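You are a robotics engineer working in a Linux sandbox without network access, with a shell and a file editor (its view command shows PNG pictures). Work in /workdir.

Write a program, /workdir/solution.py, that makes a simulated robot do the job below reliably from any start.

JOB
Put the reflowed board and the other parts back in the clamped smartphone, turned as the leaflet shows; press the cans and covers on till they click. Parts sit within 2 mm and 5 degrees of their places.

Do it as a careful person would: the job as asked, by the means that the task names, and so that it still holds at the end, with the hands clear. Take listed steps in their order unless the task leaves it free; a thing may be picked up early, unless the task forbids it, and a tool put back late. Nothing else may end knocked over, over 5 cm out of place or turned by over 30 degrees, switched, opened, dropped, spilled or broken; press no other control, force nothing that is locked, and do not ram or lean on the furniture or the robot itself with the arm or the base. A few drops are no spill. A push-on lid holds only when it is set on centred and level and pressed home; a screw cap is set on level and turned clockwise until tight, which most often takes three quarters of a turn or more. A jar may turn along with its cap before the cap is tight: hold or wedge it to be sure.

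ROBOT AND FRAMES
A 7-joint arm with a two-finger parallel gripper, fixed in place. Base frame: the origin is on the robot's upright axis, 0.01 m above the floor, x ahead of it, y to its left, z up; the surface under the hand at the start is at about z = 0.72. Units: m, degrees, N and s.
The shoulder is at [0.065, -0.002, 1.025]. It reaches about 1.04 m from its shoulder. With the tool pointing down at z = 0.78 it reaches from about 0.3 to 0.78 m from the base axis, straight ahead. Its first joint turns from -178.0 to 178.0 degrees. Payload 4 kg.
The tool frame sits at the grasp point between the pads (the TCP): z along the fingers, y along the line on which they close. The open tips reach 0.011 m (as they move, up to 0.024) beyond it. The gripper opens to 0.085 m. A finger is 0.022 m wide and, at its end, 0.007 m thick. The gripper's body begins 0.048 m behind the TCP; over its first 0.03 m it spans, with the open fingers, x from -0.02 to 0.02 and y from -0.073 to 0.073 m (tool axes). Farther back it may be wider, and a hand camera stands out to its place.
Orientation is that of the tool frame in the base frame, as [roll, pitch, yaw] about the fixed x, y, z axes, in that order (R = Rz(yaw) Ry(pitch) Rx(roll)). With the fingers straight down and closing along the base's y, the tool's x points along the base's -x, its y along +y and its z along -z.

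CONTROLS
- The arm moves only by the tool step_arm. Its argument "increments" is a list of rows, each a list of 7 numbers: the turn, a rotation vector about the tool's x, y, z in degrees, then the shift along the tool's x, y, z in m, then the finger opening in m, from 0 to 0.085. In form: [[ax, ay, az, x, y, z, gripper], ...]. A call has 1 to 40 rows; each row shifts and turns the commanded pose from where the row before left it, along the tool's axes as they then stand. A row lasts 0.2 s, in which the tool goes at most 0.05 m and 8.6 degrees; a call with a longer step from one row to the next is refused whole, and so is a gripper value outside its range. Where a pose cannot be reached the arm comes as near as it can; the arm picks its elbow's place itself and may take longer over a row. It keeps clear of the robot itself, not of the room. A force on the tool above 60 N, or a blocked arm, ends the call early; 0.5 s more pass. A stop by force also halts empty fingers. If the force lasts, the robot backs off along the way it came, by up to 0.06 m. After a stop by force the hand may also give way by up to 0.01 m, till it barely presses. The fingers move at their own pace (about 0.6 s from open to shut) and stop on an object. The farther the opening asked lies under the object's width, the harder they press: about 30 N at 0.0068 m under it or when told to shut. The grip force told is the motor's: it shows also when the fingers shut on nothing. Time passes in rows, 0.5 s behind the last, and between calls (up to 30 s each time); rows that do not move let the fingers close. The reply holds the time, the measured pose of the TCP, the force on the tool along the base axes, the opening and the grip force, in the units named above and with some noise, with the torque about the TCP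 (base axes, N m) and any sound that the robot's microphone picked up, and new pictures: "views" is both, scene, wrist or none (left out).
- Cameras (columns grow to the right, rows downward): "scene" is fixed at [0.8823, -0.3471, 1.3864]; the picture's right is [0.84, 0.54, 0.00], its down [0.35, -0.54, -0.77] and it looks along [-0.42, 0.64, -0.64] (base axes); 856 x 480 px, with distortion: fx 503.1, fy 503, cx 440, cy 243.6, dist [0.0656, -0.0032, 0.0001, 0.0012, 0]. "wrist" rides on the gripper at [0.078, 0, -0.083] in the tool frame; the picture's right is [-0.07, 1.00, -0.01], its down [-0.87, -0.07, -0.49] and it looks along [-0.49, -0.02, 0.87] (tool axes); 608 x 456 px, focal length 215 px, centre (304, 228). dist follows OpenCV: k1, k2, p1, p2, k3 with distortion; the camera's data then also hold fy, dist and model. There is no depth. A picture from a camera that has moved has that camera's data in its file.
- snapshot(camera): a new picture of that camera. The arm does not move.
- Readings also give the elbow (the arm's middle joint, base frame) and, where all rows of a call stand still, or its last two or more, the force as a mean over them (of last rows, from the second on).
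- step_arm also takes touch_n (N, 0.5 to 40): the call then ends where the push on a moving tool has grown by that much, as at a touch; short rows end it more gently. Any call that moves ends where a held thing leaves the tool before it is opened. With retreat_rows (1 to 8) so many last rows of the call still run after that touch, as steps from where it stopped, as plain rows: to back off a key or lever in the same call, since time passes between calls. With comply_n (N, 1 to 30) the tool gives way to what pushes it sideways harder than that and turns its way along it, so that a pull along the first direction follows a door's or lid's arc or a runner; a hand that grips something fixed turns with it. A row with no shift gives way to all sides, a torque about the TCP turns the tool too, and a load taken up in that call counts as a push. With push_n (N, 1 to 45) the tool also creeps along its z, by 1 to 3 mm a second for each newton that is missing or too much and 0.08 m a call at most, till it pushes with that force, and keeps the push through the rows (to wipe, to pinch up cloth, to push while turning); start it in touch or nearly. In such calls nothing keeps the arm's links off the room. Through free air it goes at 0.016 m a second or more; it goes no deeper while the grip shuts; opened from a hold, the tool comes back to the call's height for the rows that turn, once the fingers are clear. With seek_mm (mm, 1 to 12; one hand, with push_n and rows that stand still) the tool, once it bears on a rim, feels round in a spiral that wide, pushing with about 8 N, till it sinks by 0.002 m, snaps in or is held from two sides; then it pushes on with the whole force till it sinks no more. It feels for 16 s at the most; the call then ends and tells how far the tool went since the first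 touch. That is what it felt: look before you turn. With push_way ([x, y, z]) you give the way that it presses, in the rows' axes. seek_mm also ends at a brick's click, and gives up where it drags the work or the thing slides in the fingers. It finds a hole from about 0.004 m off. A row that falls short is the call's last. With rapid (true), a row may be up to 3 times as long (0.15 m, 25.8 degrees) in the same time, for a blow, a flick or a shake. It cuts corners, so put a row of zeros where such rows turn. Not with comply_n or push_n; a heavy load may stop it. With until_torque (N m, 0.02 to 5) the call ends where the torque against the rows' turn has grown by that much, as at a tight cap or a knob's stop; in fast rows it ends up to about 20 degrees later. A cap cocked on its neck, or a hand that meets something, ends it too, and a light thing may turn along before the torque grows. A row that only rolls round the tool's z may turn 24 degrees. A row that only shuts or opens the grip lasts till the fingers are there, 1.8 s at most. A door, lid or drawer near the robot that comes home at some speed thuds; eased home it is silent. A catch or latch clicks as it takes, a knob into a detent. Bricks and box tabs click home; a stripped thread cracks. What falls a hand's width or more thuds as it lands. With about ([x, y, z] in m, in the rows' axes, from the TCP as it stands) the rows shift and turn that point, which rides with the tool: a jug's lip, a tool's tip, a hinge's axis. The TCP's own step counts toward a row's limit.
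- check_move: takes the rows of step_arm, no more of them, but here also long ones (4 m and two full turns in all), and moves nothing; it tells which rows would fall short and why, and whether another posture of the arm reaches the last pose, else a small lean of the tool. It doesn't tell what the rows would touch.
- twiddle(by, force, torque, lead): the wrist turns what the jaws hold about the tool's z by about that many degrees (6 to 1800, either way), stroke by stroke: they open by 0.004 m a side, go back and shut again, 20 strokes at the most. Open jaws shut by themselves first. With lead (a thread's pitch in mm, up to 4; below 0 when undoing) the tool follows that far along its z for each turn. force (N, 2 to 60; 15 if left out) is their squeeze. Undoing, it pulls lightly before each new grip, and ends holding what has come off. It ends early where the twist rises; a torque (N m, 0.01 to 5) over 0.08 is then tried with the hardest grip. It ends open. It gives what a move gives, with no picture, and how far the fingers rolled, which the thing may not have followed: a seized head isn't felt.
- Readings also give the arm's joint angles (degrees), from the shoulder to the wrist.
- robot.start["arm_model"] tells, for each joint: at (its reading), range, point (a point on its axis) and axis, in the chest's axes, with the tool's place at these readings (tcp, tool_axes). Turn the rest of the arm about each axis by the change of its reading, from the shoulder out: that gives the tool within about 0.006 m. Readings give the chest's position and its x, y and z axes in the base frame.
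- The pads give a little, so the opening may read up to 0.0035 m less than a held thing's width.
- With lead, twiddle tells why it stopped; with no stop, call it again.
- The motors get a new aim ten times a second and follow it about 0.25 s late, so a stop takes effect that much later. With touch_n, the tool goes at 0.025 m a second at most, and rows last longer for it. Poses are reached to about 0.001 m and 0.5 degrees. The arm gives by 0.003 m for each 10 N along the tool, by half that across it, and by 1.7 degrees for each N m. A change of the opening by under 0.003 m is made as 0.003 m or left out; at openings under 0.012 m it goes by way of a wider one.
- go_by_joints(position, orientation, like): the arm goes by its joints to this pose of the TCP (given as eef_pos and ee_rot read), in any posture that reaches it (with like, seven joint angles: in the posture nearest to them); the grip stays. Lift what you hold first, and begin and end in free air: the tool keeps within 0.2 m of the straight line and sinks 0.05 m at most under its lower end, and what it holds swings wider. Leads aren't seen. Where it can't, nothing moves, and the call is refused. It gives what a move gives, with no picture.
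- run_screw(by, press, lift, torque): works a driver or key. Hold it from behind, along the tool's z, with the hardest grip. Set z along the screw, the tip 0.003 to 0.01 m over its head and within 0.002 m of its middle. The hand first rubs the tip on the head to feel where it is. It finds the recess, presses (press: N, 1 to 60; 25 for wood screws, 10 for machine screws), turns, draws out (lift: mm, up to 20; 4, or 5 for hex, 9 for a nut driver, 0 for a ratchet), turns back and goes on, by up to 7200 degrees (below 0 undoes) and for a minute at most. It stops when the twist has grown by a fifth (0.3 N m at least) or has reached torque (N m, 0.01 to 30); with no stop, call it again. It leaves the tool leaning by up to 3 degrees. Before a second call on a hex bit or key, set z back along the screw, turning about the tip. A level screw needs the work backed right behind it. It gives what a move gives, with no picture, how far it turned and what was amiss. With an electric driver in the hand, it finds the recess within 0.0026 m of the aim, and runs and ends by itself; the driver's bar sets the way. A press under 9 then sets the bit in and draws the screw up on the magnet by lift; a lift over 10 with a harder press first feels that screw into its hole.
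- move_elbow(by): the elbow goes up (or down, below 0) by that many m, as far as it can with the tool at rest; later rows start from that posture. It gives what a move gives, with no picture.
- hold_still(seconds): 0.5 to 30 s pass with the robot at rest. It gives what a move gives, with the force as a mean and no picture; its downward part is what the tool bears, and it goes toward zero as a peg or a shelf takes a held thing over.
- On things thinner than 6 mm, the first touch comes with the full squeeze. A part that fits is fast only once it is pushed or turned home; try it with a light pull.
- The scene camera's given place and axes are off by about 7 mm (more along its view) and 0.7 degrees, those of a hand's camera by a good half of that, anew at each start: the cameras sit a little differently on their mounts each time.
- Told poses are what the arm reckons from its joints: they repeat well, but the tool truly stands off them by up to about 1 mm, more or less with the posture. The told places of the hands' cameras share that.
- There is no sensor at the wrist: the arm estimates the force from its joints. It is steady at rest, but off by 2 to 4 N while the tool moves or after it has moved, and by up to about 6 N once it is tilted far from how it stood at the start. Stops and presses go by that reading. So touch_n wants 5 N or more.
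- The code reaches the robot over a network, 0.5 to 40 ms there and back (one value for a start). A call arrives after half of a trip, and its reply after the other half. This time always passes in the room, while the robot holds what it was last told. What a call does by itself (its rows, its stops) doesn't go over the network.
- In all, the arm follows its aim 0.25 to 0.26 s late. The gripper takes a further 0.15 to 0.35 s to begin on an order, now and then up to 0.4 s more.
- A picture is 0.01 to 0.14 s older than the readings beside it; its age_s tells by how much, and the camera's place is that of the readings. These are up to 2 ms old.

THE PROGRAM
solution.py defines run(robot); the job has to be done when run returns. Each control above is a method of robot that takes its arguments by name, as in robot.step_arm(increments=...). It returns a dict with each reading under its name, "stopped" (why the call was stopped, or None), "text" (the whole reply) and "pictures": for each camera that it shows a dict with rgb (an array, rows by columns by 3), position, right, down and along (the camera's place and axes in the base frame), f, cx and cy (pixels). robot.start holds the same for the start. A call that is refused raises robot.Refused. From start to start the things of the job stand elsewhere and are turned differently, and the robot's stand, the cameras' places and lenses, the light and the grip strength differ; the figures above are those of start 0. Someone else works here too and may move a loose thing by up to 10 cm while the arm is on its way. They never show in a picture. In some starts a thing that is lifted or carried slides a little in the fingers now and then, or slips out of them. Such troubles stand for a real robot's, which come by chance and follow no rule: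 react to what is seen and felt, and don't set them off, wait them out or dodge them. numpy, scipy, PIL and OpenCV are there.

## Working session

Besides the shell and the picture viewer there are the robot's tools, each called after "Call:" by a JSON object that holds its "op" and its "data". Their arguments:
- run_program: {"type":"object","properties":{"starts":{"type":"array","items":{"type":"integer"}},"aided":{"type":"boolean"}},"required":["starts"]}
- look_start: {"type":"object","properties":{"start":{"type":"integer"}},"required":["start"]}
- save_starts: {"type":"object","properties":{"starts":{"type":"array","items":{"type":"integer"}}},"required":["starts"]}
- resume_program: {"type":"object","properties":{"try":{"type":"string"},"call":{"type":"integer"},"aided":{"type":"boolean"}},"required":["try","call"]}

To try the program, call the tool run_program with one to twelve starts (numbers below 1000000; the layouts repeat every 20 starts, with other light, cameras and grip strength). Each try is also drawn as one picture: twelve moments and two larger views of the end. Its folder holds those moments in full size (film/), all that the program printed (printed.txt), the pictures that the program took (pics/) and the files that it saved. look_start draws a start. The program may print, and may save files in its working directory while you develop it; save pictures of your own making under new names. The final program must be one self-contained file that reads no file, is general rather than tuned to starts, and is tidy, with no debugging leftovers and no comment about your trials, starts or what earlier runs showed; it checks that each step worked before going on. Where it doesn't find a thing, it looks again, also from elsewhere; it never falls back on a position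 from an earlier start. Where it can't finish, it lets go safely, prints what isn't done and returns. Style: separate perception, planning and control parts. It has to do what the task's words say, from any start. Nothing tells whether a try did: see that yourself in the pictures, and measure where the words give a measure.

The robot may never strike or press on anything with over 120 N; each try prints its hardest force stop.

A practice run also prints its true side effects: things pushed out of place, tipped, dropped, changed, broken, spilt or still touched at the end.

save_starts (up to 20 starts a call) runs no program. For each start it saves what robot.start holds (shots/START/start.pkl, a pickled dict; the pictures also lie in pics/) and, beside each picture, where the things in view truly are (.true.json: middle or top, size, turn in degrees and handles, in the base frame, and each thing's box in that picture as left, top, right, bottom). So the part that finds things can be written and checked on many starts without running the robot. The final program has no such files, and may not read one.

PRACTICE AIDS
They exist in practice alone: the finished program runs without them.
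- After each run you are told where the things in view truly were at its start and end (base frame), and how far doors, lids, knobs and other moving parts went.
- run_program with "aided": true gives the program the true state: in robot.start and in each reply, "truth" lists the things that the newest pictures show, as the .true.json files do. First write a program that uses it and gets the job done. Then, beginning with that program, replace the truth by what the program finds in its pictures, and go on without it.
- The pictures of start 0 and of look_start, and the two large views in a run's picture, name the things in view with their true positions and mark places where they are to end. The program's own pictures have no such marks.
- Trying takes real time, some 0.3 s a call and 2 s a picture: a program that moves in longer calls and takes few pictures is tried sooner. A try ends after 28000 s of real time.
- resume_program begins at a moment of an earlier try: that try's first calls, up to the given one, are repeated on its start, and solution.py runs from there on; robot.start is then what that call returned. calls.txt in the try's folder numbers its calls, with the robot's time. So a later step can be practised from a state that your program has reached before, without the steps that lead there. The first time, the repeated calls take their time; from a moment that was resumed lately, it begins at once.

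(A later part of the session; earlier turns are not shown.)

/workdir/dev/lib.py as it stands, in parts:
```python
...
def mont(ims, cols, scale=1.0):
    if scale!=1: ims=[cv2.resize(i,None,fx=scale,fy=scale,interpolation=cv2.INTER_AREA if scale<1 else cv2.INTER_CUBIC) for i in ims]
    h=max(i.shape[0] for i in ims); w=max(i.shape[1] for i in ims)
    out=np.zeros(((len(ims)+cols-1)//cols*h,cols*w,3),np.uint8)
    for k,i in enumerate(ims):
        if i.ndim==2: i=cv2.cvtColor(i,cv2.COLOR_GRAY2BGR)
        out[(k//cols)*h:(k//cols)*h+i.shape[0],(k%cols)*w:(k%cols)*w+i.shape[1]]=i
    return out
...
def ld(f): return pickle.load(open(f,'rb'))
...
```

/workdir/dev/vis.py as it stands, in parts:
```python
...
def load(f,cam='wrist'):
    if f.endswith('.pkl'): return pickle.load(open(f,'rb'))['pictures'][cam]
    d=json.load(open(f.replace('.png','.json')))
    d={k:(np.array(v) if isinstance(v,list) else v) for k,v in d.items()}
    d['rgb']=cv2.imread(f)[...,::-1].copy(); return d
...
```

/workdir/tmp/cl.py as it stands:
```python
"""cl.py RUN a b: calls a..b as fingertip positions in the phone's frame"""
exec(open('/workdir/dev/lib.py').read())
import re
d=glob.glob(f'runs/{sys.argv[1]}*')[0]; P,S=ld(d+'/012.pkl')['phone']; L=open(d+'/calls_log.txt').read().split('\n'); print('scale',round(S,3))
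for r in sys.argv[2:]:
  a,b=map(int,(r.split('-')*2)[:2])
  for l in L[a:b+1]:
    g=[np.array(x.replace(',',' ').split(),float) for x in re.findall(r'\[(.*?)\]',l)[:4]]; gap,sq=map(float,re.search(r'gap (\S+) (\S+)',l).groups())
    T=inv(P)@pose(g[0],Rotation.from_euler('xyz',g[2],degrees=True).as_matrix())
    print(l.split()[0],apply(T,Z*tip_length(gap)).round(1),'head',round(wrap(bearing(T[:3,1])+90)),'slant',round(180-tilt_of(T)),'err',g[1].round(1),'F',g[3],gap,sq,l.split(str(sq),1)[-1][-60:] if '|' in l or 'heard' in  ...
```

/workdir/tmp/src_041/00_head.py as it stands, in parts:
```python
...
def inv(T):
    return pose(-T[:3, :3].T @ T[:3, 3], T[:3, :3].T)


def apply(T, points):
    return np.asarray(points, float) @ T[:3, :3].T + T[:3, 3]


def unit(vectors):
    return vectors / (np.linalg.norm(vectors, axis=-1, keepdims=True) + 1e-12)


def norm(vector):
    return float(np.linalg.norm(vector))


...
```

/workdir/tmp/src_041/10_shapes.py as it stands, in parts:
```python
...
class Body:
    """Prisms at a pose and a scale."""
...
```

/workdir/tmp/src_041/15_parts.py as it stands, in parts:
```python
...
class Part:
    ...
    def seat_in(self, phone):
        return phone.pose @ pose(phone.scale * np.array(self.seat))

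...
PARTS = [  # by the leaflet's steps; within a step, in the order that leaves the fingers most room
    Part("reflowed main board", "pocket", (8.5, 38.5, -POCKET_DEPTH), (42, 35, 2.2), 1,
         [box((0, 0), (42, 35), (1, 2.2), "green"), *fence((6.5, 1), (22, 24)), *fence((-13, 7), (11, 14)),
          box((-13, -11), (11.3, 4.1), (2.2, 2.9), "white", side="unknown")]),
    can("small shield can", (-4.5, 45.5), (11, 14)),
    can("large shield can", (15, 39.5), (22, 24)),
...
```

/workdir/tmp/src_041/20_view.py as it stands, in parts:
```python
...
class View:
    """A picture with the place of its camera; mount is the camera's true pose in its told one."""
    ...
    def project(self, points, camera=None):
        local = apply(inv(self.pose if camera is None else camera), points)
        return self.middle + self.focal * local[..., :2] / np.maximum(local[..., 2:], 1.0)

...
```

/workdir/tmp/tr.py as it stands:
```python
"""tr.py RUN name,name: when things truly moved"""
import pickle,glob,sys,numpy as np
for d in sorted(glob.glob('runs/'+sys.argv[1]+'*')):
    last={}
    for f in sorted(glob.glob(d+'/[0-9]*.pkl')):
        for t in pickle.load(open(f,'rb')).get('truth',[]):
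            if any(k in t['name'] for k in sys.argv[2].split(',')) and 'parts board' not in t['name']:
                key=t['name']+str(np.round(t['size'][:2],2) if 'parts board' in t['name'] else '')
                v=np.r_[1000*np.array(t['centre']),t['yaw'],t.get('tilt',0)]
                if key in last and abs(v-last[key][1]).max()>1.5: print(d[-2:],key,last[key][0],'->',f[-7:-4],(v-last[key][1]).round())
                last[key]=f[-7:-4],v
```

```bash
cd /workdir && export OMP_NUM_THREADS=1; grep -n -A40 "===== card tray" runs/043_start126/log.txt | cut -c1-220 | head -60; python tmp/tr.py 043_start126 "card tray" | tail
```

```text
208:746/114 ===== card tray 42.868
209-748/115 recognise card tray [0.74 0.95 145 0.9 0.87 0.79] [-0.6 0.7 2.9 -0.4 0.7 2]
210-748/115 grasp [20.23 0 18.81] 0 lean 0 depth 7.284 cost 13.981
211-752/117 measure 0.799 309 [-0.9 0.8 1.4 0.1 0.7 2] level -16.191
212-762/117 gripped [0.21 -0.12 0.16 -0 -0.1 -0.1] 0.416 16.6
213-766/118 held 0.542 142 [0.02 -0.09 -0.09] [-0.1 0.7 -0.2]
214-766/118   phone 0.839 373 [0.15 0.06 -0 0 0 0.09]
215-778/118 feed 0 0.4 [13.01 -0.15 0.05 -0.06 -1.05 -0.3] [5.65 0.48 -1.8]
216-793/118 pushed -1.43 [17.66 1.6 -1.31]
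217-795/118   ! stopped in row 3: the held thing left the tool; the commanded pose is now the measured one
218-797/118 ===== back cover 43.45
219-799/119 recognise back cover [0.63 0.98 336 0.96 0.9 0.81] [0.8 0.5 -0.8 0.2 0.5 0]
220-799/119 grasp [-0 0 17.99] 90 lean 2.41e-06 depth 5.92 cost 2.745
221-803/121 measure 0.94 529 [0.6 0.3 -0.4 0.3 1.5 0] level -21.093
222-813/121 gripped [0.31 0.24 1.34 -0.09 0.05 0.03] 0.116 19.4
223-817/122 held 0.906 277 [0.19 0.05 3.2] [0.31 1.1 -0.02]
224-817/122   phone 0 0 [0 0 0 0 0 0]
225-823/122 release [-0.07 0.14 0.04] 17.
226-824/122 opened 3.4 0.1 [-0.1 0.3 -0.7]
227-831/124   phone 0 0 [0 0 0 0 0 0]
228-831/124 inspect 0.913 531 0.948 [0.03 -0.09 0.79 0.3 0.56 0.2] true [0.3 -0.9 1.1 -0.3 0]
229-838/124 feel 0 0 0.352
230-844/124   ! heard: snap
231-844/124 press True -0.935 [-7.1 -4.8 23.4]
232-850/126   phone 0 0 [0 0 0 0 0 0]
233-850/126 inspect 0.909 518 0.953 [-0.18 0.14 -0.44 0.45 1.21 0.14] true [-0.4 -0.2 0.1 -0.3 0]
26 card tray 117 -> 118 [ -9. 175.  36.  -1.   0.]
26 card tray 118 -> 119 [ 63.  12. -25.  -1.  -2.]
```

```bash
cd /workdir && cat dev/lib.py; cat tmp/c.py; cat dev/fin.py; ls runs/042_start126/pics | head -6; cat runs/042_start126/pics/$(ls runs/042_start126/pics | grep json | sed -n 5p)
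```

```text
import glob, pickle, sys, time, os
_src=[f for f in sorted(glob.glob('/workdir/src/*.py'))]
for _f in _src: exec(compile(open(_f).read(),_f,'exec'))
np.set_printoptions(suppress=True, precision=2, linewidth=200)
def mont(ims, cols, scale=1.0):
    if scale!=1: ims=[cv2.resize(i,None,fx=scale,fy=scale,interpolation=cv2.INTER_AREA if scale<1 else cv2.INTER_CUBIC) for i in ims]
    h=max(i.shape[0] for i in ims); w=max(i.shape[1] for i in ims)
    out=np.zeros(((len(ims)+cols-1)//cols*h,cols*w,3),np.uint8)
    for k,i in enumerate(ims):
        if i.ndim==2: i=cv2.cvtColor(i,cv2.COLOR_GRAY2BGR)
        out[(k//cols)*h:(k//cols)*h+i.shape[0],(k%cols)*w:(k%cols)*w+i.shape[1]]=i
    return out
def u8(im,g=0.7): return np.ascontiguousarray((255*(np.clip(im,0,255)/255.)**g).astype(np.uint8)[...,::-1])
def ld(f): return pickle.load(open(f,'rb'))
def toolof(o): return pose(1000*np.array(o['eef_pos']),Rotation.from_euler('xyz',o['ee_rot'],degrees=True).as_matrix())
def truths(d):
    T={}
    for f in sorted(glob.glob(d+'/*.pkl')):
        for t in ld(f).get('truth',[]): T[t['name']]=t
    return T
M11=pose((-1.27,-3.54,-4.27),rot((0.01,0.04,-0.26)))
M1=pose((3.41,1.8,-0.62),rot((-0.02,0.08,-0.22)))
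BYNAME={p.name:p for p in PARTS}
def overlay(v,body,others=(),size=300,pad=6,g=0.7):
    e=Edges(v,body,others,3); P=v.project(body.to_base(np.vstack([q.rim(2)[0] for q in body.prisms])))
    P=np.clip(P,0,v.image.shape[1::-1]); c=(P.min(0)+P.max(0))/2; k=size/(np.ptp(P,axis=0).max()+2*pad)
    im=cv2.warpAffine(u8(v.image,g),np.array([[k,0,size/2-k*c[0]],[0,k,size/2-k*c[1]]]),(size,size),flags=cv2.INTER_CUBIC)
    if len(e.points):
        off,st=e.peaks(.8)
        for p,o,s in zip(e.pixels,off,st):
            cv2.circle(im,tuple(np.rint(((p-c)*k+size/2)*16).astype(int)),14,(0,255,0) if abs(o)<.7 and s>.2 else (0,0,255),-1,cv2.LINE_AA,4)
    return im
def scat(x,y,title,w=400,h=300):
    im=np.full((h,w,3),255,np.uint8); x=np.array(x,float); y=np.array(y,float)
    lo=np.array([x.min(),y.min()]); hi=np.array([x.max(),y.max()]); m=(hi-lo)*.06+1e-6; lo-=m; hi+=m
    f=lambda a,b:(int((a-lo[0])/(hi[0]-lo[0])*w),int(h-(b-lo[1])/(hi[1]-lo[1])*h))
    for k in (0,1):
        st=[s for s in (.01,.02,.05,.1,.2,.5,1,2,5,10,20,50,100,200,500) if (hi[k]-lo[k])/s<11][0]
        for t in np.arange(np.ceil(lo[k]/st),hi[k]/st)*st:
            p,q=(f(t,lo[1]),f(t,hi[1])) if k==0 else (f(lo[0],t),f(hi[0],t))
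            cv2.line(im,p,q,(150,)*3 if abs(t)<1e-9 else (225,)*3); cv2.putText(im,f'{t:.3g}',(p[0]+1,p[1]-2),0,.33,(0,0,0))
    for a,b in zip(x,y): cv2.circle(im,f(a,b),2,(200,0,0),-1)
    cv2.putText(im,title,(40,12),0,.42,(0,0,200)); cv2.rectangle(im,(0,0),(w-1,h-1),(0,0,0)); return im
import json
def shot_truth(s):
    t=json.load(open(glob.glob(f'shots/{s}/pics/*scene.true.json')[0])); return [v for v in t.values() if isinstance(v,list)][0]
TRIED=[]
def log(*a): pass
def vw(f):
    o=ld(f); p=o['pictures']['wrist']; p['rgb']=cv2.imdecode(p['rgb'],1)
    v=View(p,o['mount'],[fingers(toolof(o),o['finger_gap']*1000)],o['gain']); v.o=o; return v
"""c.py OUT half RUN:n:part ... crops round the true place of a part (or x,y,z)"""
exec(open('/workdir/dev/lib.py').read())
ims=[]; h=float(sys.argv[2])
for a in sys.argv[3:]:
    run,ns,name=a.split(':'); run=glob.glob(f'runs/{run}*')[0]
    for n in map(int,ns.split(',')):
        v=vw(f'{run}/{n:03d}.pkl'); t=None; k=n
        if name=='tip': P=apply(toolof(v.o),(0,0,22))
        elif name[0]=='@': P=[p for p in PARTS if name[1:] in p.name][0].seat_in(Body([],*v.o['phone']))[:3,3]
        else:
            while not t: t=[t for t in ld(f'{run}/{k:03d}.pkl').get('truth',[]) if name in t['name']]; k-=1
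            P=1000*np.array(t[0]['centre'])
        c=v.project(P); s=250; k=s/(2*h*215/norm(P-v.eye))
        im=cv2.warpAffine(u8(v.image,.8),np.array([[k,0,s/2-k*c[0]],[0,k,s/2-k*c[1]]]),(s,s),flags=cv2.INTER_CUBIC); cv2.putText(im,str(n),(2,12),0,.4,(0,255,255)); ims.append(im)
cv2.imwrite(f'tmp/{sys.argv[1]}.png',mont(ims,min(5,len(ims))))
"""fin.py GLOB: true final offsets of all parts (aided runs), relative to the measured phone"""
exec(open('/workdir/dev/lib.py').read())
rows=collections.defaultdict(list)
for d in sorted(glob.glob('runs/'+sys.argv[1])):
    T=truths(d); P=Body([],*ld(d+'/012.pkl')['phone'])
    for p in PARTS:
        if p.name not in T: print("no truth",d,p.name); continue
        t=T[p.name]; S=p.seat_in(P); c=np.append(1000*np.array(t['centre'][:2]),1000*t['foot_top_z'][0])
        r=np.r_[apply(inv(S),c),wrap(t['yaw']-yaw_of(S),360/p.symmetry)*(p.symmetry<9),t.get('tilt')]
        if norm(r[:2])>1.6 or abs(r[3])>3.5 or r[4]>3: print('!',d,p.name,r.round(1))
        if norm(r[:2])<5: rows[p].append(r)
for p,r in rows.items(): r=np.array(r); print(f'{p.name[:12]:12} mean',r.mean(0).round(1),'sd',r.std(0).round(1),'max',abs(r).max(0).round(1))
000_scene.json
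000_scene.png
000_wrist.json
000_wrist.png
003_wrist.json
003_wrist.png
{"position": [0.4818, 0.3425, 0.9067], "right": [0.1164, 0.993, -0.0165], "down": [0.8656, -0.0933, 0.4921], "along": [0.4871, -0.0715, -0.8704], "f": 249.5, "cx": 304.0, "cy": 228.0, "age_s": 0.032}
```

```bash
cd /workdir && export OMP_NUM_THREADS=1; python tmp/cl.py 043_start126 766-797 | cut -c1-170; echo; grep -h -A2 " pushed " runs/0[3-4]*/log.txt | grep -c "left the tool"; grep -h " pushed " runs/0[3-4]*/log.txt | awk '{print $3}' | sort -n | tr '\n' ' '; echo; for f in runs/0[2-4]*/log.txt; do grep -A2 " pushed " $f | grep -q "left the tool" && echo $f; done
```

```text
scale 0.988
766 [ 10.5 -17.9  15.1] head 0 slant 0 err [ 0.3 -0.3  0.1] F [ 1.1  0.6 -1.9] 17.7 16.8 
767 [69.5 35.8 14.8] head 0 slant 0 err [80.  -5.  -0.2] F [ 0.3  0.6 -0.3] 17.7 16.3 
768 [69.1 35.3 -9.1] head 0 slant 0 err [-0.1 -0.3 -0.2] F [ 0.1  0.1 -0.1] 17.7 17.0 
769 [67.6 35.4 -9.2] head 0 slant 0 err [-0.1 -0.2 -0.3] F [ 0.2 -0.2 -0.9] 17.7 16.8 
770 [66.  35.  -9.1] head 0 slant 0 err [-0.6 -0.3 -0.2] F [ 0.3 -0.6 -0.5] 17.7 16.7 
771 [64.4 35.5 -8.8] head 0 slant 0 err [-0.4  0.2  0.1] F [ 0.4 -1.2 -0.8] 17.7 17.3 
772 [62.9 35.5 -9.2] head 0 slant 0 err [-0.4  0.2 -0.3] F [ 0.6 -1.5 -1.4] 17.7 17.2 
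773 [62.5 35.6 -9.2] head 0 slant 0 err [ 0.4 -0.4 -0.3] F [-0.2 -2.5 -0.5] 17.7 16.8 
774 [58.5 35.7 -9. ] head 0 slant 0 err [-0.6  0.6 -0.1] F [ 0.8 -1.3 -1.1] 17.7 17.0 
775 [57.1 35.7 -9.3] head 0 slant 0 err [ 0.2 -0.2 -0.4] F [ 1.4 -1.6 -0.6] 17.7 16.5 
776 [54.1 35.7 -9.3] head 0 slant 0 err [-0.1  0.1 -0.4] F [ 0.9 -0.5 -1.4] 17.7 16.9 
777 [53.7 35.6 -9.3] head 0 slant 0 err [ 1.5 -1.6 -0.4] F [ 3.2 -1.8 -1.8] 17.7 17.1 
778 [53.3 35.4 -9.3] head 0 slant 0 err [ 2.8 -3.3 -0.4] F [ 4.3 -3.7 -1.8] 17.7 16.3 
779 [53.2 35.4 -9.1] head 0 slant 0 err [ 2.7 -3.2 -0.4] F [ 1.  -0.3 -1.2] 23.5 0.1 
780 [58.1 35.9 -8.9] head 0 slant 0 err [ 0.2  0.  -0.2] F [ 0.  -0.5 -1.1] 23.5 0.0 
781 [58.1 35.9 -9.1] head 0 slant 0 err [ 0.2  0.  -0.2] F [-0.2 -0.4 -1.3] 17.7 29.1 
782 [56.8 35.6 -9.2] head 0 slant 0 err [ 0.8 -1.  -0.3] F [ 1.6 -2.7 -1.3] 17.7 28.8 
783 [55.6 35.6 -9. ] head 0 slant 0 err [ 1.7 -1.9 -0.1] F [ 2.9 -2.8 -1.5] 17.7 28.7 
784 [54.3 35.4 -8.9] head 0 slant 0 err [ 2.5 -2.9 -0. ] F [ 2.4 -4.  -1.3] 17.7 28.7 
785 [47.  35.8 -8.7] head 0 slant 0 err [-0.5  0.7  0.2] F [ 0.1  0.1 -0.8] 17.7 28.5 
786 [45.2 35.7 -8.7] head 0 slant 0 err [-0.   0.1  0.2] F [-0.6 -0.8 -1.1] 17.7 29.1 
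787 [44.6 35.8 -8.6] head 0 slant 0 err [ 1.3 -1.2  0.3] F [ 1.3 -2.5 -1.2] 17.7 29.2 
788 [44.7 35.7 -8.5] head 0 slant 0 err [ 3.  -3.   0.4] F [ 4.1 -3.9 -1.2] 17.7 28.6 
789 [44.7 35.8 -8.7] head 0 slant 0 err [ 4.7 -4.7  0.2] F [ 5.1 -5.9 -1.3] 17.7 29.0 
790 [44.7 35.7 -8.6] head 0 slant 1 err [ 6.4 -6.5  0.3] F [ 7.7 -7.3 -1.4] 17.7 28.5 
791 [44.6 35.7 -8.5] head 0 slant 1 err [ 7.9 -8.2  0.4] F [10.3 -8.8 -1.4] 17.7 28.7 
792 [44.6 35.7 -8.5] head -1 slant 1 err [ 9.6 -9.9  0.4] F [11.2 -9.9 -1.4] 17.7 28.9 
793 [44.6 35.6 -8.4] head -1 slant 1 err [ 11.2 -11.7   0.5] F [ 13.5 -11.5  -1.3] 17.7 28.8 
794 [49.5 35.4 -8.8] head 0 slant 0 err [-0.4  0.3 -0.4] F [-0.1  0.7 -0.1] 17.7 28.7 
795 [49.6 35.  14.4] head 0 slant 0 err [-0.6 -0.  -0.6] F [ 0.7  0.4 -2.3] 0.0 23.8 
796 [50.4 36.1 16. ] head 0 slant 0 err [0.7 0.2 1. ] F [ 0.7  0.  -1.8] 0.0 23.5 
797 [50.1 35.8 27.9] head 0 slant 0 err [ 0.2  0.2 -0.1] F [ 1.3  0.9 -1.7] 85.3 0.0 

1
-2.272 -2.145 -1.541 -1.43 -1.335 -1.172 -1.167 -1.138 -1.124 -1.011 -1.001 -1 -0.989 -0.914 -0.912 -0.887 -0.885 -0.865 -0.829 -0.776 -0.773 -0.772 -0.771 -0.725 -0.722 -0.692 -0.688 -0.671 -0.65 -0.629 -0.601 -0.597 -0.585 -0.577 -0.567 -0.532 -0.452 -0.332 -0.313 -0.29 -0.221 -0.178 -0.112 0.0134 0.273 0.273 1.697 
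runs/043_start126/log.txt
```

```bash
cd /workdir && export OMP_NUM_THREADS=1; grep " pushed " runs/0[2-4]*/log.txt | awk '$3<-1.3 || $3>0.2' | cut -c1-120; grep -h " feed " runs/0[3-4]*/log.txt | awk '{print $5}' | tr -d '[' | sort -n | tr '\n' ' '; cat > dev/pics.py <<'EOF'
"""helpers for unaided runs: pictures saved by the tool"""
exec(open('/workdir/dev/lib.py').read())
def piclist(run):
    d=glob.glob(f'runs/{run}*')[0]
    return [(int(os.path.basename(f).split('_')[0]),f) for f in sorted(glob.glob(d+'/pics/*_wrist.json'),key=lambda f:int(os.path.basename(f).split('_')[0]))]
def picture(f):
    p=json.load(open(f)); p['rgb']=cv2.imread(f[:-4]+'png')[...,::-1].copy(); return p
EOF
cat > tmp/pl.py <<'EOF'
"""pl.py RUN AIDEDRUN [a-b]: camera places of an unaided run in the phone frame of an aided run of the same start"""
exec(open('/workdir/dev/pics.py').read())
o=ld(glob.glob(f'runs/{sys.argv[2]}*')[0]+'/012.pkl'); P,S=o['phone']
a,b=map(int,sys.argv[3].split('-'))
out=[]
for n,f in piclist(sys.argv[1]):
    if a<=n<=b:
        j=json.load(open(f)); e=apply(inv(P),1000*np.array(j['position'])); h=inv(P)[:3,:3]@j['along']; t=e+unit(h*(1,1,0))*78
        out.append(f"{n}:({t[0]:.0f},{t[1]:.0f},{e[2]:.0f})")
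print(' '.join(out))
EOF
python tmp/pl.py 042_start126 043_start126 320-520
```

```text
runs/023_start20/log.txt:603/121 pushed False -0.689 [17.94 2.95 -0.31]
runs/023_start22/log.txt:609/118 pushed False -0.771 [18.93 2.58 -1.52]
runs/025_start41/log.txt:1397/567 pushed False -0.702 [17.96 -1.07 0.3]
runs/025_start43/log.txt:774/234 pushed False -0.59 [17.89 2.22 -1.2]
runs/025_start45/log.txt:934/276 pushed False -0.857 [17.14 1.64 -0.12]
runs/025_start46/log.txt:899/249 pushed False -0.556 [16.67 1.52 0.5]
runs/025_start50/log.txt:630/127 pushed False -0.629 [13.91 -2.36 1.8]
runs/035_start81/log.txt:790/120 pushed 0.273 [16.81 0.05 1.8]
runs/035_start96/log.txt:982/136 pushed -2.272 [14.7 1.9 -1.51]
runs/036_start56/log.txt:101/20 pushed -1.335 [32.96 5.74 2.46]
runs/036_start96/log.txt:111/20 pushed -1.541 [34.75 5.24 -1.93]
runs/038_start79/log.txt:1531/230 pushed 1.697 [17.46 1.63 5.69]
runs/038_start85/log.txt:2406/490 pushed -2.145 [17.69 2.18 -1.51]
runs/041_start104/log.txt:931/144 pushed 0.273 [13.14 -1.05 3.21]
runs/043_start126/log.txt:793/118 pushed -1.43 [17.66 1.6 -1.31]
False False False False False False False False False False False False False False False False False False False False False False True True True True True True True True True 5.03 5.47 5.55 5.67 5.72 5.74 5.81 5.81 5.81 5.84 5.86 5.96 5.96 6.02 6.02 6.03 6.03 6.05 6.08 6.28 6.67 7 7.15 11.74 13.01 13.96 14.41 16.37 18.1 21.35 23.24 24.54 24.75 25.63 25.68 25.81 25.85 25.85 25.91 25.91 25.96 26 26.02 26.1 26.19 26.26 29.35 29.89 325:(-30,35,122) 327:(-30,-25,122) 347:(-19,39,121) 349:(-79,36,122) 362:(-182,-19,115) 364:(-200,0,112) 366:(-190,59,112) 381:(-30,69,122) 394:(-29,62,122) 396:(-30,2,122) 409:(-249,-103,116) 411:(-243,-88,112) 413:(-272,-36,112) 427:(-7,69,122) 440:(-7,65,122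) 442:(-8,5,122) 456:(-10,52,117) 458:(-18,-2,117) 460:(-156,27,173) 462:(-281,27,172) 464:(-279,-143,172) 467:(-155,-143,172) 469:(163,-143,171) 471:(310,-150,172) 473:(320,6,173) 475:(164,23,172) 477:(-64,48,118) 479:(-67,-6,117) 481:(45,51,117) 483:(32,-3,117) 486:(-63,-61,117) 488:(-67,-116,117) 490:(45,-59,117) 492:(30,-112,117) 494:(-171,47,117) 496:(-165,-7,117) 498:(154,52,117) 500:(133,2,117) 502:(-171,-62,117) 504:(-164,-117,117) 507:(153,-57,116) 509:(130,-106,116) 511:(-63,-170,117) 513:(-68,-225,117) 515:(44,-168,116) 517:(26,-220,116) 519:(-279,46,117)
```

```bash
cd /workdir && export OMP_NUM_THREADS=1; cat > tmp/uc.py <<'EOF'
"""uc.py OUT half RUN AIDEDRUN n,n:seatname|x,y,z ...: crops of an unaided run"""
exec(open('/workdir/dev/pics.py').read())
h=float(sys.argv[2]); o=ld(glob.glob(f'runs/{sys.argv[4]}*')[0]+'/012.pkl'); ph=Body([],*o['phone']); L=dict(piclist(sys.argv[3])); ims=[]
for a in sys.argv[5:]:
    ns,name=a.split(':')
    for n in map(int,ns.split(',')):
        v=View(picture(L[n]),o['mount'],[],o['gain'])
        P=[p for p in PARTS if name in p.name][0].seat_in(ph)[:3,3] if name[0].isalpha() else apply(ph.pose,eval(name))
        c=v.project(P); s=250; k=s/(2*h*215/norm(P-v.eye))
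        im=cv2.warpAffine(u8(v.image,.7),np.array([[k,0,s/2-k*c[0]],[0,k,s/2-k*c[1]]]),(s,s),flags=cv2.INTER_CUBIC); cv2.putText(im,str(n),(2,12),0,.4,(0,255,255)); ims.append(im)
cv2.imwrite(f'tmp/{sys.argv[1]}.png',mont(ims,min(5,len(ims))))
EOF
python tmp/uc.py k119 18 042_start126 043_start126 396,427,440,442,456,458,477,479,481,483:selfie; sed -n 405,445p runs/042_start126/calls.txt | tr '\n' ';'; grep -A12 "===== selfie" runs/043_start126/log.txt | cut -c1-160
```

```text
405 501.9 s step_arm;406 502.6 s step_arm;407 503.8 s step_arm;408 505.2 s step_arm;409 506.4 s step_arm;410 507.1 s step_arm;411 508.6 s step_arm;412 513.3 s go_by_joints;413 514.0 s step_arm;414 515.5 s go_by_joints;415 516.2 s step_arm;416 519.1 s go_by_joints;417 519.8 s step_arm;418 521.0 s go_by_joints;419 521.7 s step_arm;420 524.2 s go_by_joints;421 525.0 s step_arm;422 526.3 s go_by_joints;423 527.0 s step_arm;424 529.4 s go_by_joints;425 530.1 s step_arm;426 531.8 s go_by_joints;427 532.5 s step_arm;428 535.5 s go_by_joints;429 536.2 s step_arm;430 538.3 s go_by_joints;431 539.0 s step_arm;432 541.0 s go_by_joints;433 541.7 s step_arm;434 543.1 s go_by_joints;435 543.8 s step_arm;436 547.1 s go_by_joints;437 547.8 s step_arm;438 549.2 s go_by_joints;439 550.0 s step_arm;440 553.4 s go_by_joints;441 554.1 s step_arm;442 555.3 s go_by_joints;443 556.0 s step_arm;444 559.9 s go_by_joints;445 560.6 s step_arm;336/56 ===== selfie camera 29.64
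338/57 recognise selfie camera [0.37 0.77 60 0.65 0.64 0.43] [-0.6 0.3 0.3 -0.3 0.1 0]
338/57 grasp [0 3.5 23.28] 90 lean 0 depth 4.259 cost 4.214
342/59 measure 0.653 101 [-0.4 0.4 0.9 -0.2 0 0] level -15.653
351/59 gripped [0.35 0.25 -0.36 -0 0 -0.14] -0.113 26.1
355/60 held 0.269 26 [-0.01 0 0.12] [-0 0.02 0.01]
355/60   phone 0.788 208 [-0.04 -0.22 0 -0 -0 0.17]
362/60 release [0.08 0.23 0.08] 25.8
363/60 opened 3.1 0.1 [0.8 0.3 -0.7]
370/62   phone 0.835 1869 [-0.07 0.09 -0 0 -0 -0.09]
370/62 inspect 0.583 24 0.693 [-0.36 0.71 -0.03 -0 -0 -0.01] true [0.3 0.1 -0.5 -0.3 0]
377/62 felt 0.184
379/62 ===== earpiece 30.836
```

View /workdir/tmp/k119.png

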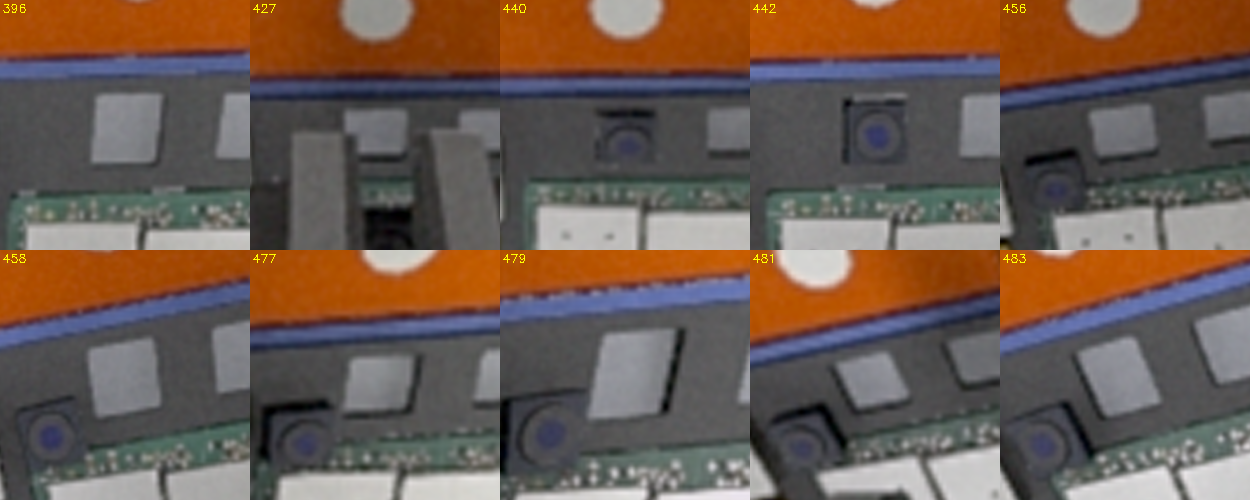

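```bash
cd /workdir && export OMP_NUM_THREADS=1; awk 'NF>4' runs/042_start126/calls.txt | head; ls runs/042_start126/pics | grep wrist.json | sed 's/_.*//' | sort -n | head -70 | tr '\n' ' '; echo; ls runs/042_start126/pics | grep scene.json | sed 's/_.*//' | sort -n | head -40 | tr '\n' ' '; echo; sed -n 350,392p runs/042_start126/calls.txt | awk '{printf "%s:%.1f%s ", $1, $2-p, substr($4,1,1); p=$2}'; echo; python tmp/cl.py 043_start126 363-379 | cut -c1-150; sed -n 351,380p runs/043_start126/calls.txt | awk '{printf "%s:%.1f%s ", $1, $2-p, substr($4,1,1); p=$2}'; grep -n "stopped" runs/033_start62/calls_log.txt | grep -v "left the tool" | cut -c1-60
```

```text
000 003 006 009 012 015 018 020 023 048 051 054 056 059 061 064 066 069 071 073 090 104 106 120 122 124 141 155 157 172 174 177 193 207 209 223 225 244 247 249 264 277 279 292 294 296 311 325 327 347 349 362 364 366 381 394 396 409 411 413 427 440 442 456 458 460 462 464 467 469 
000 
350:434.8s 351:0.7s 352:1.5s 353:0.9g 354:0.7s 355:1.5g 356:0.7s 357:5.8g 358:1.5s 359:0.9s 360:0.7s 361:0.7s 362:0.7s 363:0.7s 364:0.8s 365:0.9s 366:1.5s 367:4.9g 368:0.7s 369:1.6g 370:0.7s 371:1.4g 372:0.7s 373:0.8g 374:1.5s 375:1.1s 376:0.8s 377:0.7s 378:1.2s 379:1.2s 380:0.9s 381:1.2s 382:0.9s 383:1.1s 384:2.0g 385:0.7s 386:0.9g 387:0.7s 388:0.7s 389:0.7s 390:0.8s 391:0.7s 392:0.7s 
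scale 0.988
363 [-0.3 65.7  0.9] head 90 slant 0 err [0.1 0.1 0. ] F [ 0.8  0.3 -0.7] 9.9 0.1 
364 [-0.3 65.6  6.9] head 90 slant 0 err [-0.1 -0.1  0. ] F [ 0.  -0.5 -0.8] 9.9 0.1 
365 [-0.5 65.3 15. ] head 90 slant 0 err [-0.5 -0.1 -0.1] F [-0.4  0.4 -2.3] 9.9 0.1 
366 [-0.5 65.8 28.4] head 90 slant 0 err [-0.2  0.2 -0.1] F [-0.1  0.2 -2.5] 85.3 0.0 
367 [-0.2 61.8 28. ] head 90 slant 0 err [-2.8 -2.8 -0.5] F [ 0.9  0.2 -2.3] 85.3 0.1 
368 [-0.2 62.1 28.2] head 90 slant 0 err [0.3 0.2 0.1] F [ 1.1  0.3 -2.4] 85.3 0.1 
369 [-0.5  1.7 28.1] head 90 slant 0 err [-43.1 -41.8   0.1] F [-0.7 -0.2 -2.4] 85.3 0.0 
370 [-0.5  1.8 27.8] head 90 slant 0 err [-0.2  0.3 -0.2] F [-0.8 -0.1 -2.6] 85.3 0.0 
371 [-1.  62.2 28.1] head 180 slant 0 err [42.6 42.8  0. ] F [ 0.5  0.  -2.5] 85.3 0.1 
372 [-0.9 62.1 15.2] head 180 slant 0 err [-0.3  0.8  0.1] F [ 0.6  0.1 -2.4] 0.0 23.8 
373 [-0.5 61.6  6.2] head 180 slant 0 err [-0.4  0.1 -0.2] F [-0.6  0.3 -1.5] 0.0 23.4 
374 [-0.4 61.7  5.3] head 180 slant 0 err [-0.2  0.1  0.4] F [-0.8  0.1 -1.8] 0.0 23.8 
375 [-0.3 61.7  3.4] head 180 slant 0 err [-0.2  0.   0. ] F [ 0.   0.2 -1.8] 0.0 22.8 
376 [-0.1 62.   2.2] head 180 slant 0 err [0.1 0.1 0.3] F [ 0.4  0.6 -1.1] 0.0 18.9 
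377 [-0.3 61.9  2.1] head 180 slant 0 err [-0.1  0.1  1.7] F [-0.9  0.2  0.8] 0.0 19.5 
378 [-0.3 61.5 14.6] head 180 slant 0 err [-0.3 -0.1 -0.5] F [-1.1 -1.  -3.2] 0.0 23.5 
379 [-0.5 61.5 27.9] head 180 slant 0 err [-0.4  0.  -0.2] F [-1.  -1.  -3.2] 85.3 0.0 
351:439.9s 352:0.9s 353:1.1s 354:2.6g 355:1.4s 356:0.9g 357:0.7s 358:0.7s 359:0.8s 360:0.7s 361:0.7s 362:0.7s 363:1.2s 364:0.9s 365:0.7s 366:1.7s 367:0.8g 368:0.7s 369:1.6g 370:0.7s 371:5.7g 372:1.5s 373:0.9s 374:0.7s 375:0.7s 376:0.7s 377:0.7s 378:0.9s 379:1.6s 380:5.6g 721:720 1018.2 [597.3 251.2 795.5] err [0.78 0.03 0.93] [-18
```

```bash
cd /workdir && cat src/60_grasp.py
```

```text
# =============================================================================================
# Planning: how to hold a part
# =============================================================================================

BEVEL = 2.5          # the pads begin this far above the fingertips
LEAST_DEPTH = 2.8    # of the fingertips under the top of what they are to hold
UNDERCUT = {"pocket": 1.0, "can": 6.0, "cover": 4.0, "tray": 6.0, "back": -0.5}    # of the fingertips under a part's foot
REST_HEIGHT = {"pocket": 2.4, "can": 1.5, "cover": 1.3, "tray": 0.0, "back": 1.0}  # where it is let go at the lowest
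SLANT_HEIGHT = 60.0  # over the phone, where the hand changes its slant
SLANTS = 0, 25, 40, 55, 63, 68
SLIDE = 25.0         # how far a hemmed-in part is moved at a time
APPROACH, RELEASE = 12.0, 3.0                                                      # how far the fingers open round it


@dataclass
class Grasp:
    body: Body          # the part, in that one of its like turns to which the hold refers
    hold: np.ndarray    # the tool's pose in the part's frame
    width: float
    depth: float
    cost: float
    room: float = APPROACH
    goal: np.ndarray = None   # about where the tool is to let go

    @property
    def opening(self):
        """The gap with which the fingers go down round the part."""
        return max(min(self.width + self.room, 70), self.width + APPROACH / 2)

    @property
    def tool(self):
        return self.body.pose @ self.hold

    def cleared(self, obstacles, floor, margin):
        """The grasp, raised until the hand is above the obstacles and the floor."""
        points = hand_hull(self.tool, self.width, self.opening - self.width, margin)
        loss = max(0.0, overlap(points, obstacles) + margin / 3, floor - points[:, 2].min())
        return replace(self, hold=inv(self.body.pose) @ shift(z=loss) @ self.tool, depth=self.depth - loss,
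                       cost=self.cost + 3 * loss + (APPROACH - self.room) / 4)


def fingertips(tool, gap, travel=0.0, margin=0.6):
    """Points on the undersides of the bevelled fingertips, swept as they open by the travel."""
    knots = np.array([0, 2.4, 5, 7]) + (-margin, -margin, margin + travel / 2, margin + travel / 2)
    x, y, side = map(np.ravel, np.meshgrid(np.linspace(-1, 1, 17) * (FINGER_WIDTH / 2 + margin),
                                           np.linspace(knots[0], knots[-1], 14), (-1, 1)))
    return apply(tool, np.column_stack([x, side * (gap / 2 + y), tip_length(gap) - np.interp(y, knots, (BEVEL, 0, 0, 2))]))


def hand_hull(tool, gap, travel=0.0, margin=0.6):
    """Points on the fingertips, and on as much of the fingers, the gripper's body and the wrist as comes low enough to matter."""
    back, share, side, face = map(np.ravel, np.meshgrid(np.arange(2.5, 100, 2.5), np.linspace(0, 1, 7), (-1, 1), (-1, 0, 1)))
    inner = np.where(back < 70, gap / 2, 0)
    outer = np.interp(back, (2, 9, 33, 70), (*np.add((7, 13, 18), (gap + travel) / 2), 73))
    flanks = np.column_stack([face * np.where(back < 32, FINGER_WIDTH / 2, 20),
                              side * (inner + share * (outer - inner)), tip_length(gap) - back])
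    back, angle = map(np.ravel, np.meshgrid(np.arange(100, 200, 5), np.radians(np.arange(0, 360, 5))))
    radius = np.interp(back, (100, 110, 125), (40, 53, 60))
    wrist = np.column_stack([radius * np.cos(angle), radius * np.sin(angle), tip_length(gap) - back])
    points = np.vstack([fingertips(tool, gap, travel, margin), apply(tool, flanks), apply(tool, wrist)])
    return points[points[:, 2] < points[:, 2].min() + 6 - BENCH]


def overlap(points, bodies):
    """How far the points have to rise to lie above the bodies."""
    rise = -np.inf
    for body in bodies:
        near = points[np.all((points > body.points.min(0))[:, :2] & (points < body.points.max(0))[:, :2], axis=1)]
        near = near[near[:, 2] < max(body.points[:, 2].max(), points[:, 2].min()) + 3]
        if len(near):
            rise = max(rise, float(np.max(from_above([body], near)[0] - near[:, 2])))
    return rise


def release_height(part, tool, width, phone):
    """How far above this pose of the tool the fingers can let go without touching the phone."""
    return max(overlap(fingertips(tool, width, RELEASE), [phone]) + 0.5, REST_HEIGHT[part.kind])


def holds(part, body, leans):
    """The ways to take a part by two opposite sides, with the hand leaning about the line of the grip."""
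    size = body.scale * np.array(part.size)
    for quarter, lean in itertools.product(range(4), leans):
        length, width, top = size[quarter % 2], size[1 - quarter % 2], size[2]
        offsets, depth = np.array([0, -0.5, 0.5, -1, 1]) * (52 if part.kind == "back" else 7), top + UNDERCUT[part.kind]
        if part.kind == "pocket" and part.thin:   # the pads reach under a bare board, and must miss its stand
            offsets, depth = np.array([-1, 1] * bool(width > length)) * (FINGER_WIDTH / 2 + 1.5 + 0.1 * length), top + 3.8
        if part.kind == "tray":
            width, top = body.scale * CAP_WIDTH, body.scale * CAP_TOP
            offsets = [] if quarter % 2 else [(body.scale * CAP_X + 6.5) * (1 - quarter)]
        for offset in offsets if width < 78 else []:
            middle = np.clip(offset, *np.multiply((-1, 1), max(0, length - FINGER_WIDTH) / 2))
            corner = np.sign(lean) * FINGER_WIDTH / 2 * (part.kind == "back")
            hold = (hand_down(Z * (top - depth), 90 * quarter) @ shift(x=middle) @ turn(y=lean)
                    @ shift(x=offset - middle + corner, z=-tip_length(width)))
            yield Grasp(body, hold, width, depth, 0.8 * abs(offset / offsets[-1]) + 0.15 * abs(lean) + 0.02 * width)


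def grasps(part, body, on_stand, phone, obstacles, kinematics):
    """The holds from above that leave room for the hand both where the part lies and at its seat."""
    far = min(kinematics.slack(raised(phone, hand_down(b.foot, 0))) - margin for b, margin in ((body, 30), (phone, 70))) < 0
    floor, rooms = (-np.inf, [APPROACH]) if on_stand else (body.points[:, 2].min(), [APPROACH, APPROACH / 2])
    most = far * (21 if part.kind == "back" else 15)
    for hold in holds(part, body, range(-most, most + 1, 3)) if tilt_of(body.pose) < 40 else []:
        there = part.seat_in(phone) @ hold.hold
        drop = release_height(part, there, hold.width, phone)
        for T, room in itertools.product(part.like_poses(body.pose), rooms):
            grasp = replace(hold, body=body.moved(T), room=room, goal=there).cleared(obstacles, floor, 0.6)
            twists = np.array([kinematics.twist(grasp.tool), kinematics.twist(there)]) / 300
            if grasp.depth > LEAST_DEPTH + max(0.6 * part.thin, norm(hold.hold[:2, 3]) / 20 - 0.4) and not intrusion(phone, grasp.tool).any():
                yield replace(grasp, cost=grasp.cost + drop + twists @ twists + np.ptp(twists) ** 2)


def slanting(point, heading, slant, gap):
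    """The tool's pose with the fingers slanting down toward the heading and their lower corners at the point."""
    return hand_down(point, heading) @ turn(y=slant) @ shift(x=FINGER_WIDTH / 2, z=-tip_length(gap))


def lying_blocks(part, body):
    """For each block by which a part can be pinched: the pose of its lowest face, and its size along those axes."""
    R = max(Rotation.create_group("O").as_matrix(), key=lambda R: body.pose[2, :3] @ R[:, 2])
    size = body.scale * abs(np.array(part.size) @ R)
    base = body.pose @ pose(Z * body.scale * part.size[2] / 2, R) @ shift(z=-size[2] / 2)
    under = np.clip(base[2, 3] - body.points[:, 2].min() - 0.3, 0, 2)   # the pads may reach under a block that is raised
    for angle in (0, 30, 60) if part.symmetry > 4 and abs(R[2, 2]) > 0.5 else [0]:
        yield base @ shift(z=-under) @ turn(z=angle), size + under * Z
    for foot, size in part.knobs if body.upright else ():
        yield body.pose @ pose(body.scale * np.array(foot)), body.scale * np.array(size)


def upset(part, body):
    """How much work is left if a part is let go in this pose. A thin one must not stay on its edge, where it hardly shows."""
    if part.thin:
        return np.interp(tilt_of(body.pose), (0, 70, 78, 80, 180), (0, 7, 12, 40, 18))
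    return np.interp(tilt_of(body.pose), (0, 45, 70, 102, 120, 180), (0, 4, 9, 10, 20, 18))


def rolled(part, grasp, slant):
    """The slant at which the fingers can let a pinched part go nearest to upright, and not from too high."""
    def badness(other):
        T = slanting(np.zeros(3), 0, other, grasp.width)
        body = grasp.body.moved(T @ inv(grasp.hold))
        fall = body.points[:, 2].min() - fingertips(T, grasp.width, margin=0)[:, 2].min()
        return upset(part, body) + 0.01 * abs(other - slant) + (0.2 if part.thin else 3) * max(0.0, fall - 2)

    return min(range(-42, SLANTS[-1] + 1), key=badness)


def laid_down(part, grasp, slant, stand, phone, kinematics):
    """The ways to set a pinched part on a stand, so that it lies, or topples, onto the middle."""
    other = rolled(part, grasp, slant)
    T = slanting(np.zeros(3), 0, other, grasp.width)
    body = grasp.body.moved(T @ inv(grasp.hold))
    topple = X * np.sign(slant - other) * 0.35 * np.ptp(body.points[:, 2]) * (not body.upright)
    T = pose(np.append(-(topple + body.foot)[:2], stand.points[:, 2].max() - body.points[:, 2].min())) @ T
    for skew in range(0, 360, 15):
        goal = pose(stand.foot * (1, 1, 0), rot(Z * (yaw_of(stand.pose) - yaw_of(body.pose) + skew))) @ T
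        if kinematics.slack(raised(phone, goal, height=SLANT_HEIGHT)) > 5 and not intrusion(phone, goal).any():
            swivel = kinematics.twist(goal) - kinematics.twist(grasp.tool)
            yield replace(grasp, goal=goal, cost=grasp.cost + upset(part, body) + (swivel / 150) ** 2 + kinematics.strain(goal))


def pinches(part, body, stand, phone, obstacles, kinematics):
    """The ways to bring a fallen part to a stand. The corners of slanting pads reach lower than upright ones."""
    for (base, size), quarter, slant, at_end, room in itertools.product(
            lying_blocks(part, body), range(4), SLANTS, (False, True), (APPROACH, APPROACH / 2)):
        length, width = size[quarter % 2], size[1 - quarter % 2]
        ahead = BEVEL * np.sin(np.radians(slant)) - at_end * (length / 2 - 2.5)
        T = base @ turn(z=90 * quarter) @ slanting(X * ahead, 0, slant, width)
        grasp = Grasp(body, inv(body.pose) @ T, width, size[2], at_end + slant / 50 + kinematics.strain(T), room)
        grasp = grasp.cleared(obstacles, body.points[:, 2].min(), 0.0)
        bite = grasp.depth - BEVEL * np.cos(np.radians(slant))
        grasp.cost -= 3 * min(bite, 1.0)
        if bite > 0.2 + 0.3 * (slant < 30) and 2.5 < width < 72 and not intrusion(phone, T).any():
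            if kinematics.reaches(T, raised(phone, T, height=SLANT_HEIGHT)):
                for way in laid_down(part, grasp, slant, stand, phone, kinematics):
                    skew = wrap(yaw_of(way.goal @ inv(way.hold)) - yaw_of(stand.pose), 180)
                    yield replace(way, cost=way.cost + abs(skew) / 6 * (part.thin and body.upright))


def choose(choices, phone, kinematics, failed, height=TRAVEL_HEIGHT, suits=bool):
    """The best of the suitable grasps that the arm reaches, if possible unlike those that have failed."""
    def cost(grasp):
        alike = [T for T in failed if abs(T[:3, 1] @ grasp.tool[:3, 1]) > 0.8]
        return grasp.cost + sum(6 / (1 + (norm(T[:3, 3] - grasp.tool[:3, 3]) / 25) ** 2) for T in alike)

    for grasp in sorted(choices, key=cost):
        ends = grasp.goal, grasp.tool
        if suits(grasp) and kinematics.reaches(*(raised(phone, T, height=height) for T in ends), *ends):
            return grasp
    return None


def slides(part, body, phone, obstacles, kinematics):
    """The ways to give a hemmed-in part more room: their cost, the part's goal, and the pose of the shut fingers.

    On a mat the fingers have to push it from behind; without that pose, they drag it by its top.
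    """
    low, high = body.points[:, 2].min(), body.points[:, 2].max()
    walls = [other for other in obstacles if other.points[:, 2].max() > low + 1]
    inward = kinematics.outward(body.foot) + 180
    outline = np.insert(body.points[:, :2], 2, low, 1)
    for angle in range(-180, 180, 20):
        way = rot(Z * (inward + angle)) @ X
        goal, place = pose(SLIDE * way) @ body.pose, apply(inv(phone.pose), body.foot + 2 * SLIDE * way)[:2]
        cost = abs(angle) / 90 + norm(place - np.clip(place, *BENCH_TOP))
        cost += sum(np.clip(overlap(outline + step * way, walls), 0, 2) * (1 + 2 * (step <= SLIDE)) for step in range(5, 50, 5))
        cost += 8 * (overlap((body.foot + 1.3 * SLIDE * way)[None], obstacles) < -3)   # it would fall off an edge
        yield cost + (12 if abs(low - part.height_on(MAT, phone)) < 1.5 else 3), goal, None
        for quarter, aside in itertools.product(range(0, 4, 1 + part.thin), (0, -1, 1)):
            behind, across = ((FINGER_WIDTH / 2, 4), (7, FINGER_WIDTH / 2 - 2))[quarter % 2]
            point = body.foot + way * (((outline - body.foot) @ way).min() - behind - 2) + aside * across * np.cross(Z, way)
            T = hand_down(np.append(point[:2], low + tip_length(0)), inward + angle + 90 * quarter)
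            loss = max(overlap(hand_hull(pose(step * way) @ T, 0), walls) for step in np.linspace(0, SLIDE, 4))
            if loss < high - low - 1.5 and not intrusion(phone, T).any() and kinematics.reaches(T, raised(phone, T)):
                yield cost + abs(aside) + (kinematics.twist(T) / 200) ** 2, goal, shift(z=max(loss, 0)) @ T


def nudges(part, body, phone, obstacles, kinematics):
    """The same for the back cover. It is pushed along its length, or by its nearer end toward the robot if it lies far off."""
    far = kinematics.slack(raised(phone, hand_down(body.foot, 0))) < 30
    outward = rot(Z * kinematics.outward(body.foot)) @ X
    yield 12, pose(-SLIDE * outward) @ body.pose, None
    for (quarter, aside), flip in itertools.product([(1, 0), (3, 0)] + int(far) * [(0, -0.35), (0, 0.35), (2, -0.35), (2, 0.35)], (0, 180)):
        frame, size = body.pose @ turn(z=90 * quarter), body.scale * np.array(part.size)
        way = unit(frame[:3, 0] * (1, 1, 0))
        point = apply(frame, (-(size[quarter % 2] + FINGER_WIDTH) / 2 - 5, aside * size[1], 1))
        T = within_reach(hand_down(point, bearing(way) + flip), phone, kinematics)
        T = shift(z=max(0, *(overlap(hand_hull(pose(step * way) @ T, 0), obstacles) for step in (0, SLIDE)))) @ T
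        place = apply(inv(phone.pose), body.foot + 2 * SLIDE * way)[:2]
        cost = 2 * way @ outward + aside * frame[:3, 1] @ outward * 6 + norm(place - np.clip(place, *BENCH_TOP))
        if fingertips(T, 0)[:, 2].min() < point[2] + 4 and not intrusion(phone, T).any() and kinematics.reaches(T, raised(phone, T)):
            yield cost + kinematics.strain(T), pose(SLIDE * way) @ body.pose, T


def within_reach(T, phone, kinematics):
    """The tool's pose with its shut fingertips at this pose, leaned outward as far as the arm needs to come from above."""
    lift = raised(phone, T) @ inv(T)
    return inv(lift) @ kinematics.leaned(lift @ T, 8) @ shift(z=-tip_length(0))


def pressing_pose(body, phone, obstacles, kinematics, heading):
    """The tool's pose with its shut fingers on a body, clear of the obstacles and turned little from a heading."""
    choices, middle = [], np.append(body.foot[:2], body.points[:, 2].max())
    for quarter, x, y in itertools.product(range(4), (0, -7, 7), (0, -3.5, 3.5)):
        T = within_reach(hand_down(middle, yaw_of(phone.pose) + 90 * quarter) @ shift(x, y), phone, kinematics)
        sink = overlap(fingertips(T, 0, margin=0), [body])
        if np.isfinite(sink) and not intrusion(phone, T).any():
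            T = shift(z=sink) @ T
            crowding = max(overlap(hand_hull(T, 0), obstacles), -1.0)
            choices.append((crowding + 0.05 * np.hypot(x, y) + abs(wrap(bearing(T[:3, 0]) - heading)) / 1500, len(choices), T))
    for *_, T in sorted(choices):
        if kinematics.reaches(raised(phone, T)):
            return T
    raise Hopeless("the arm does not reach it")
```

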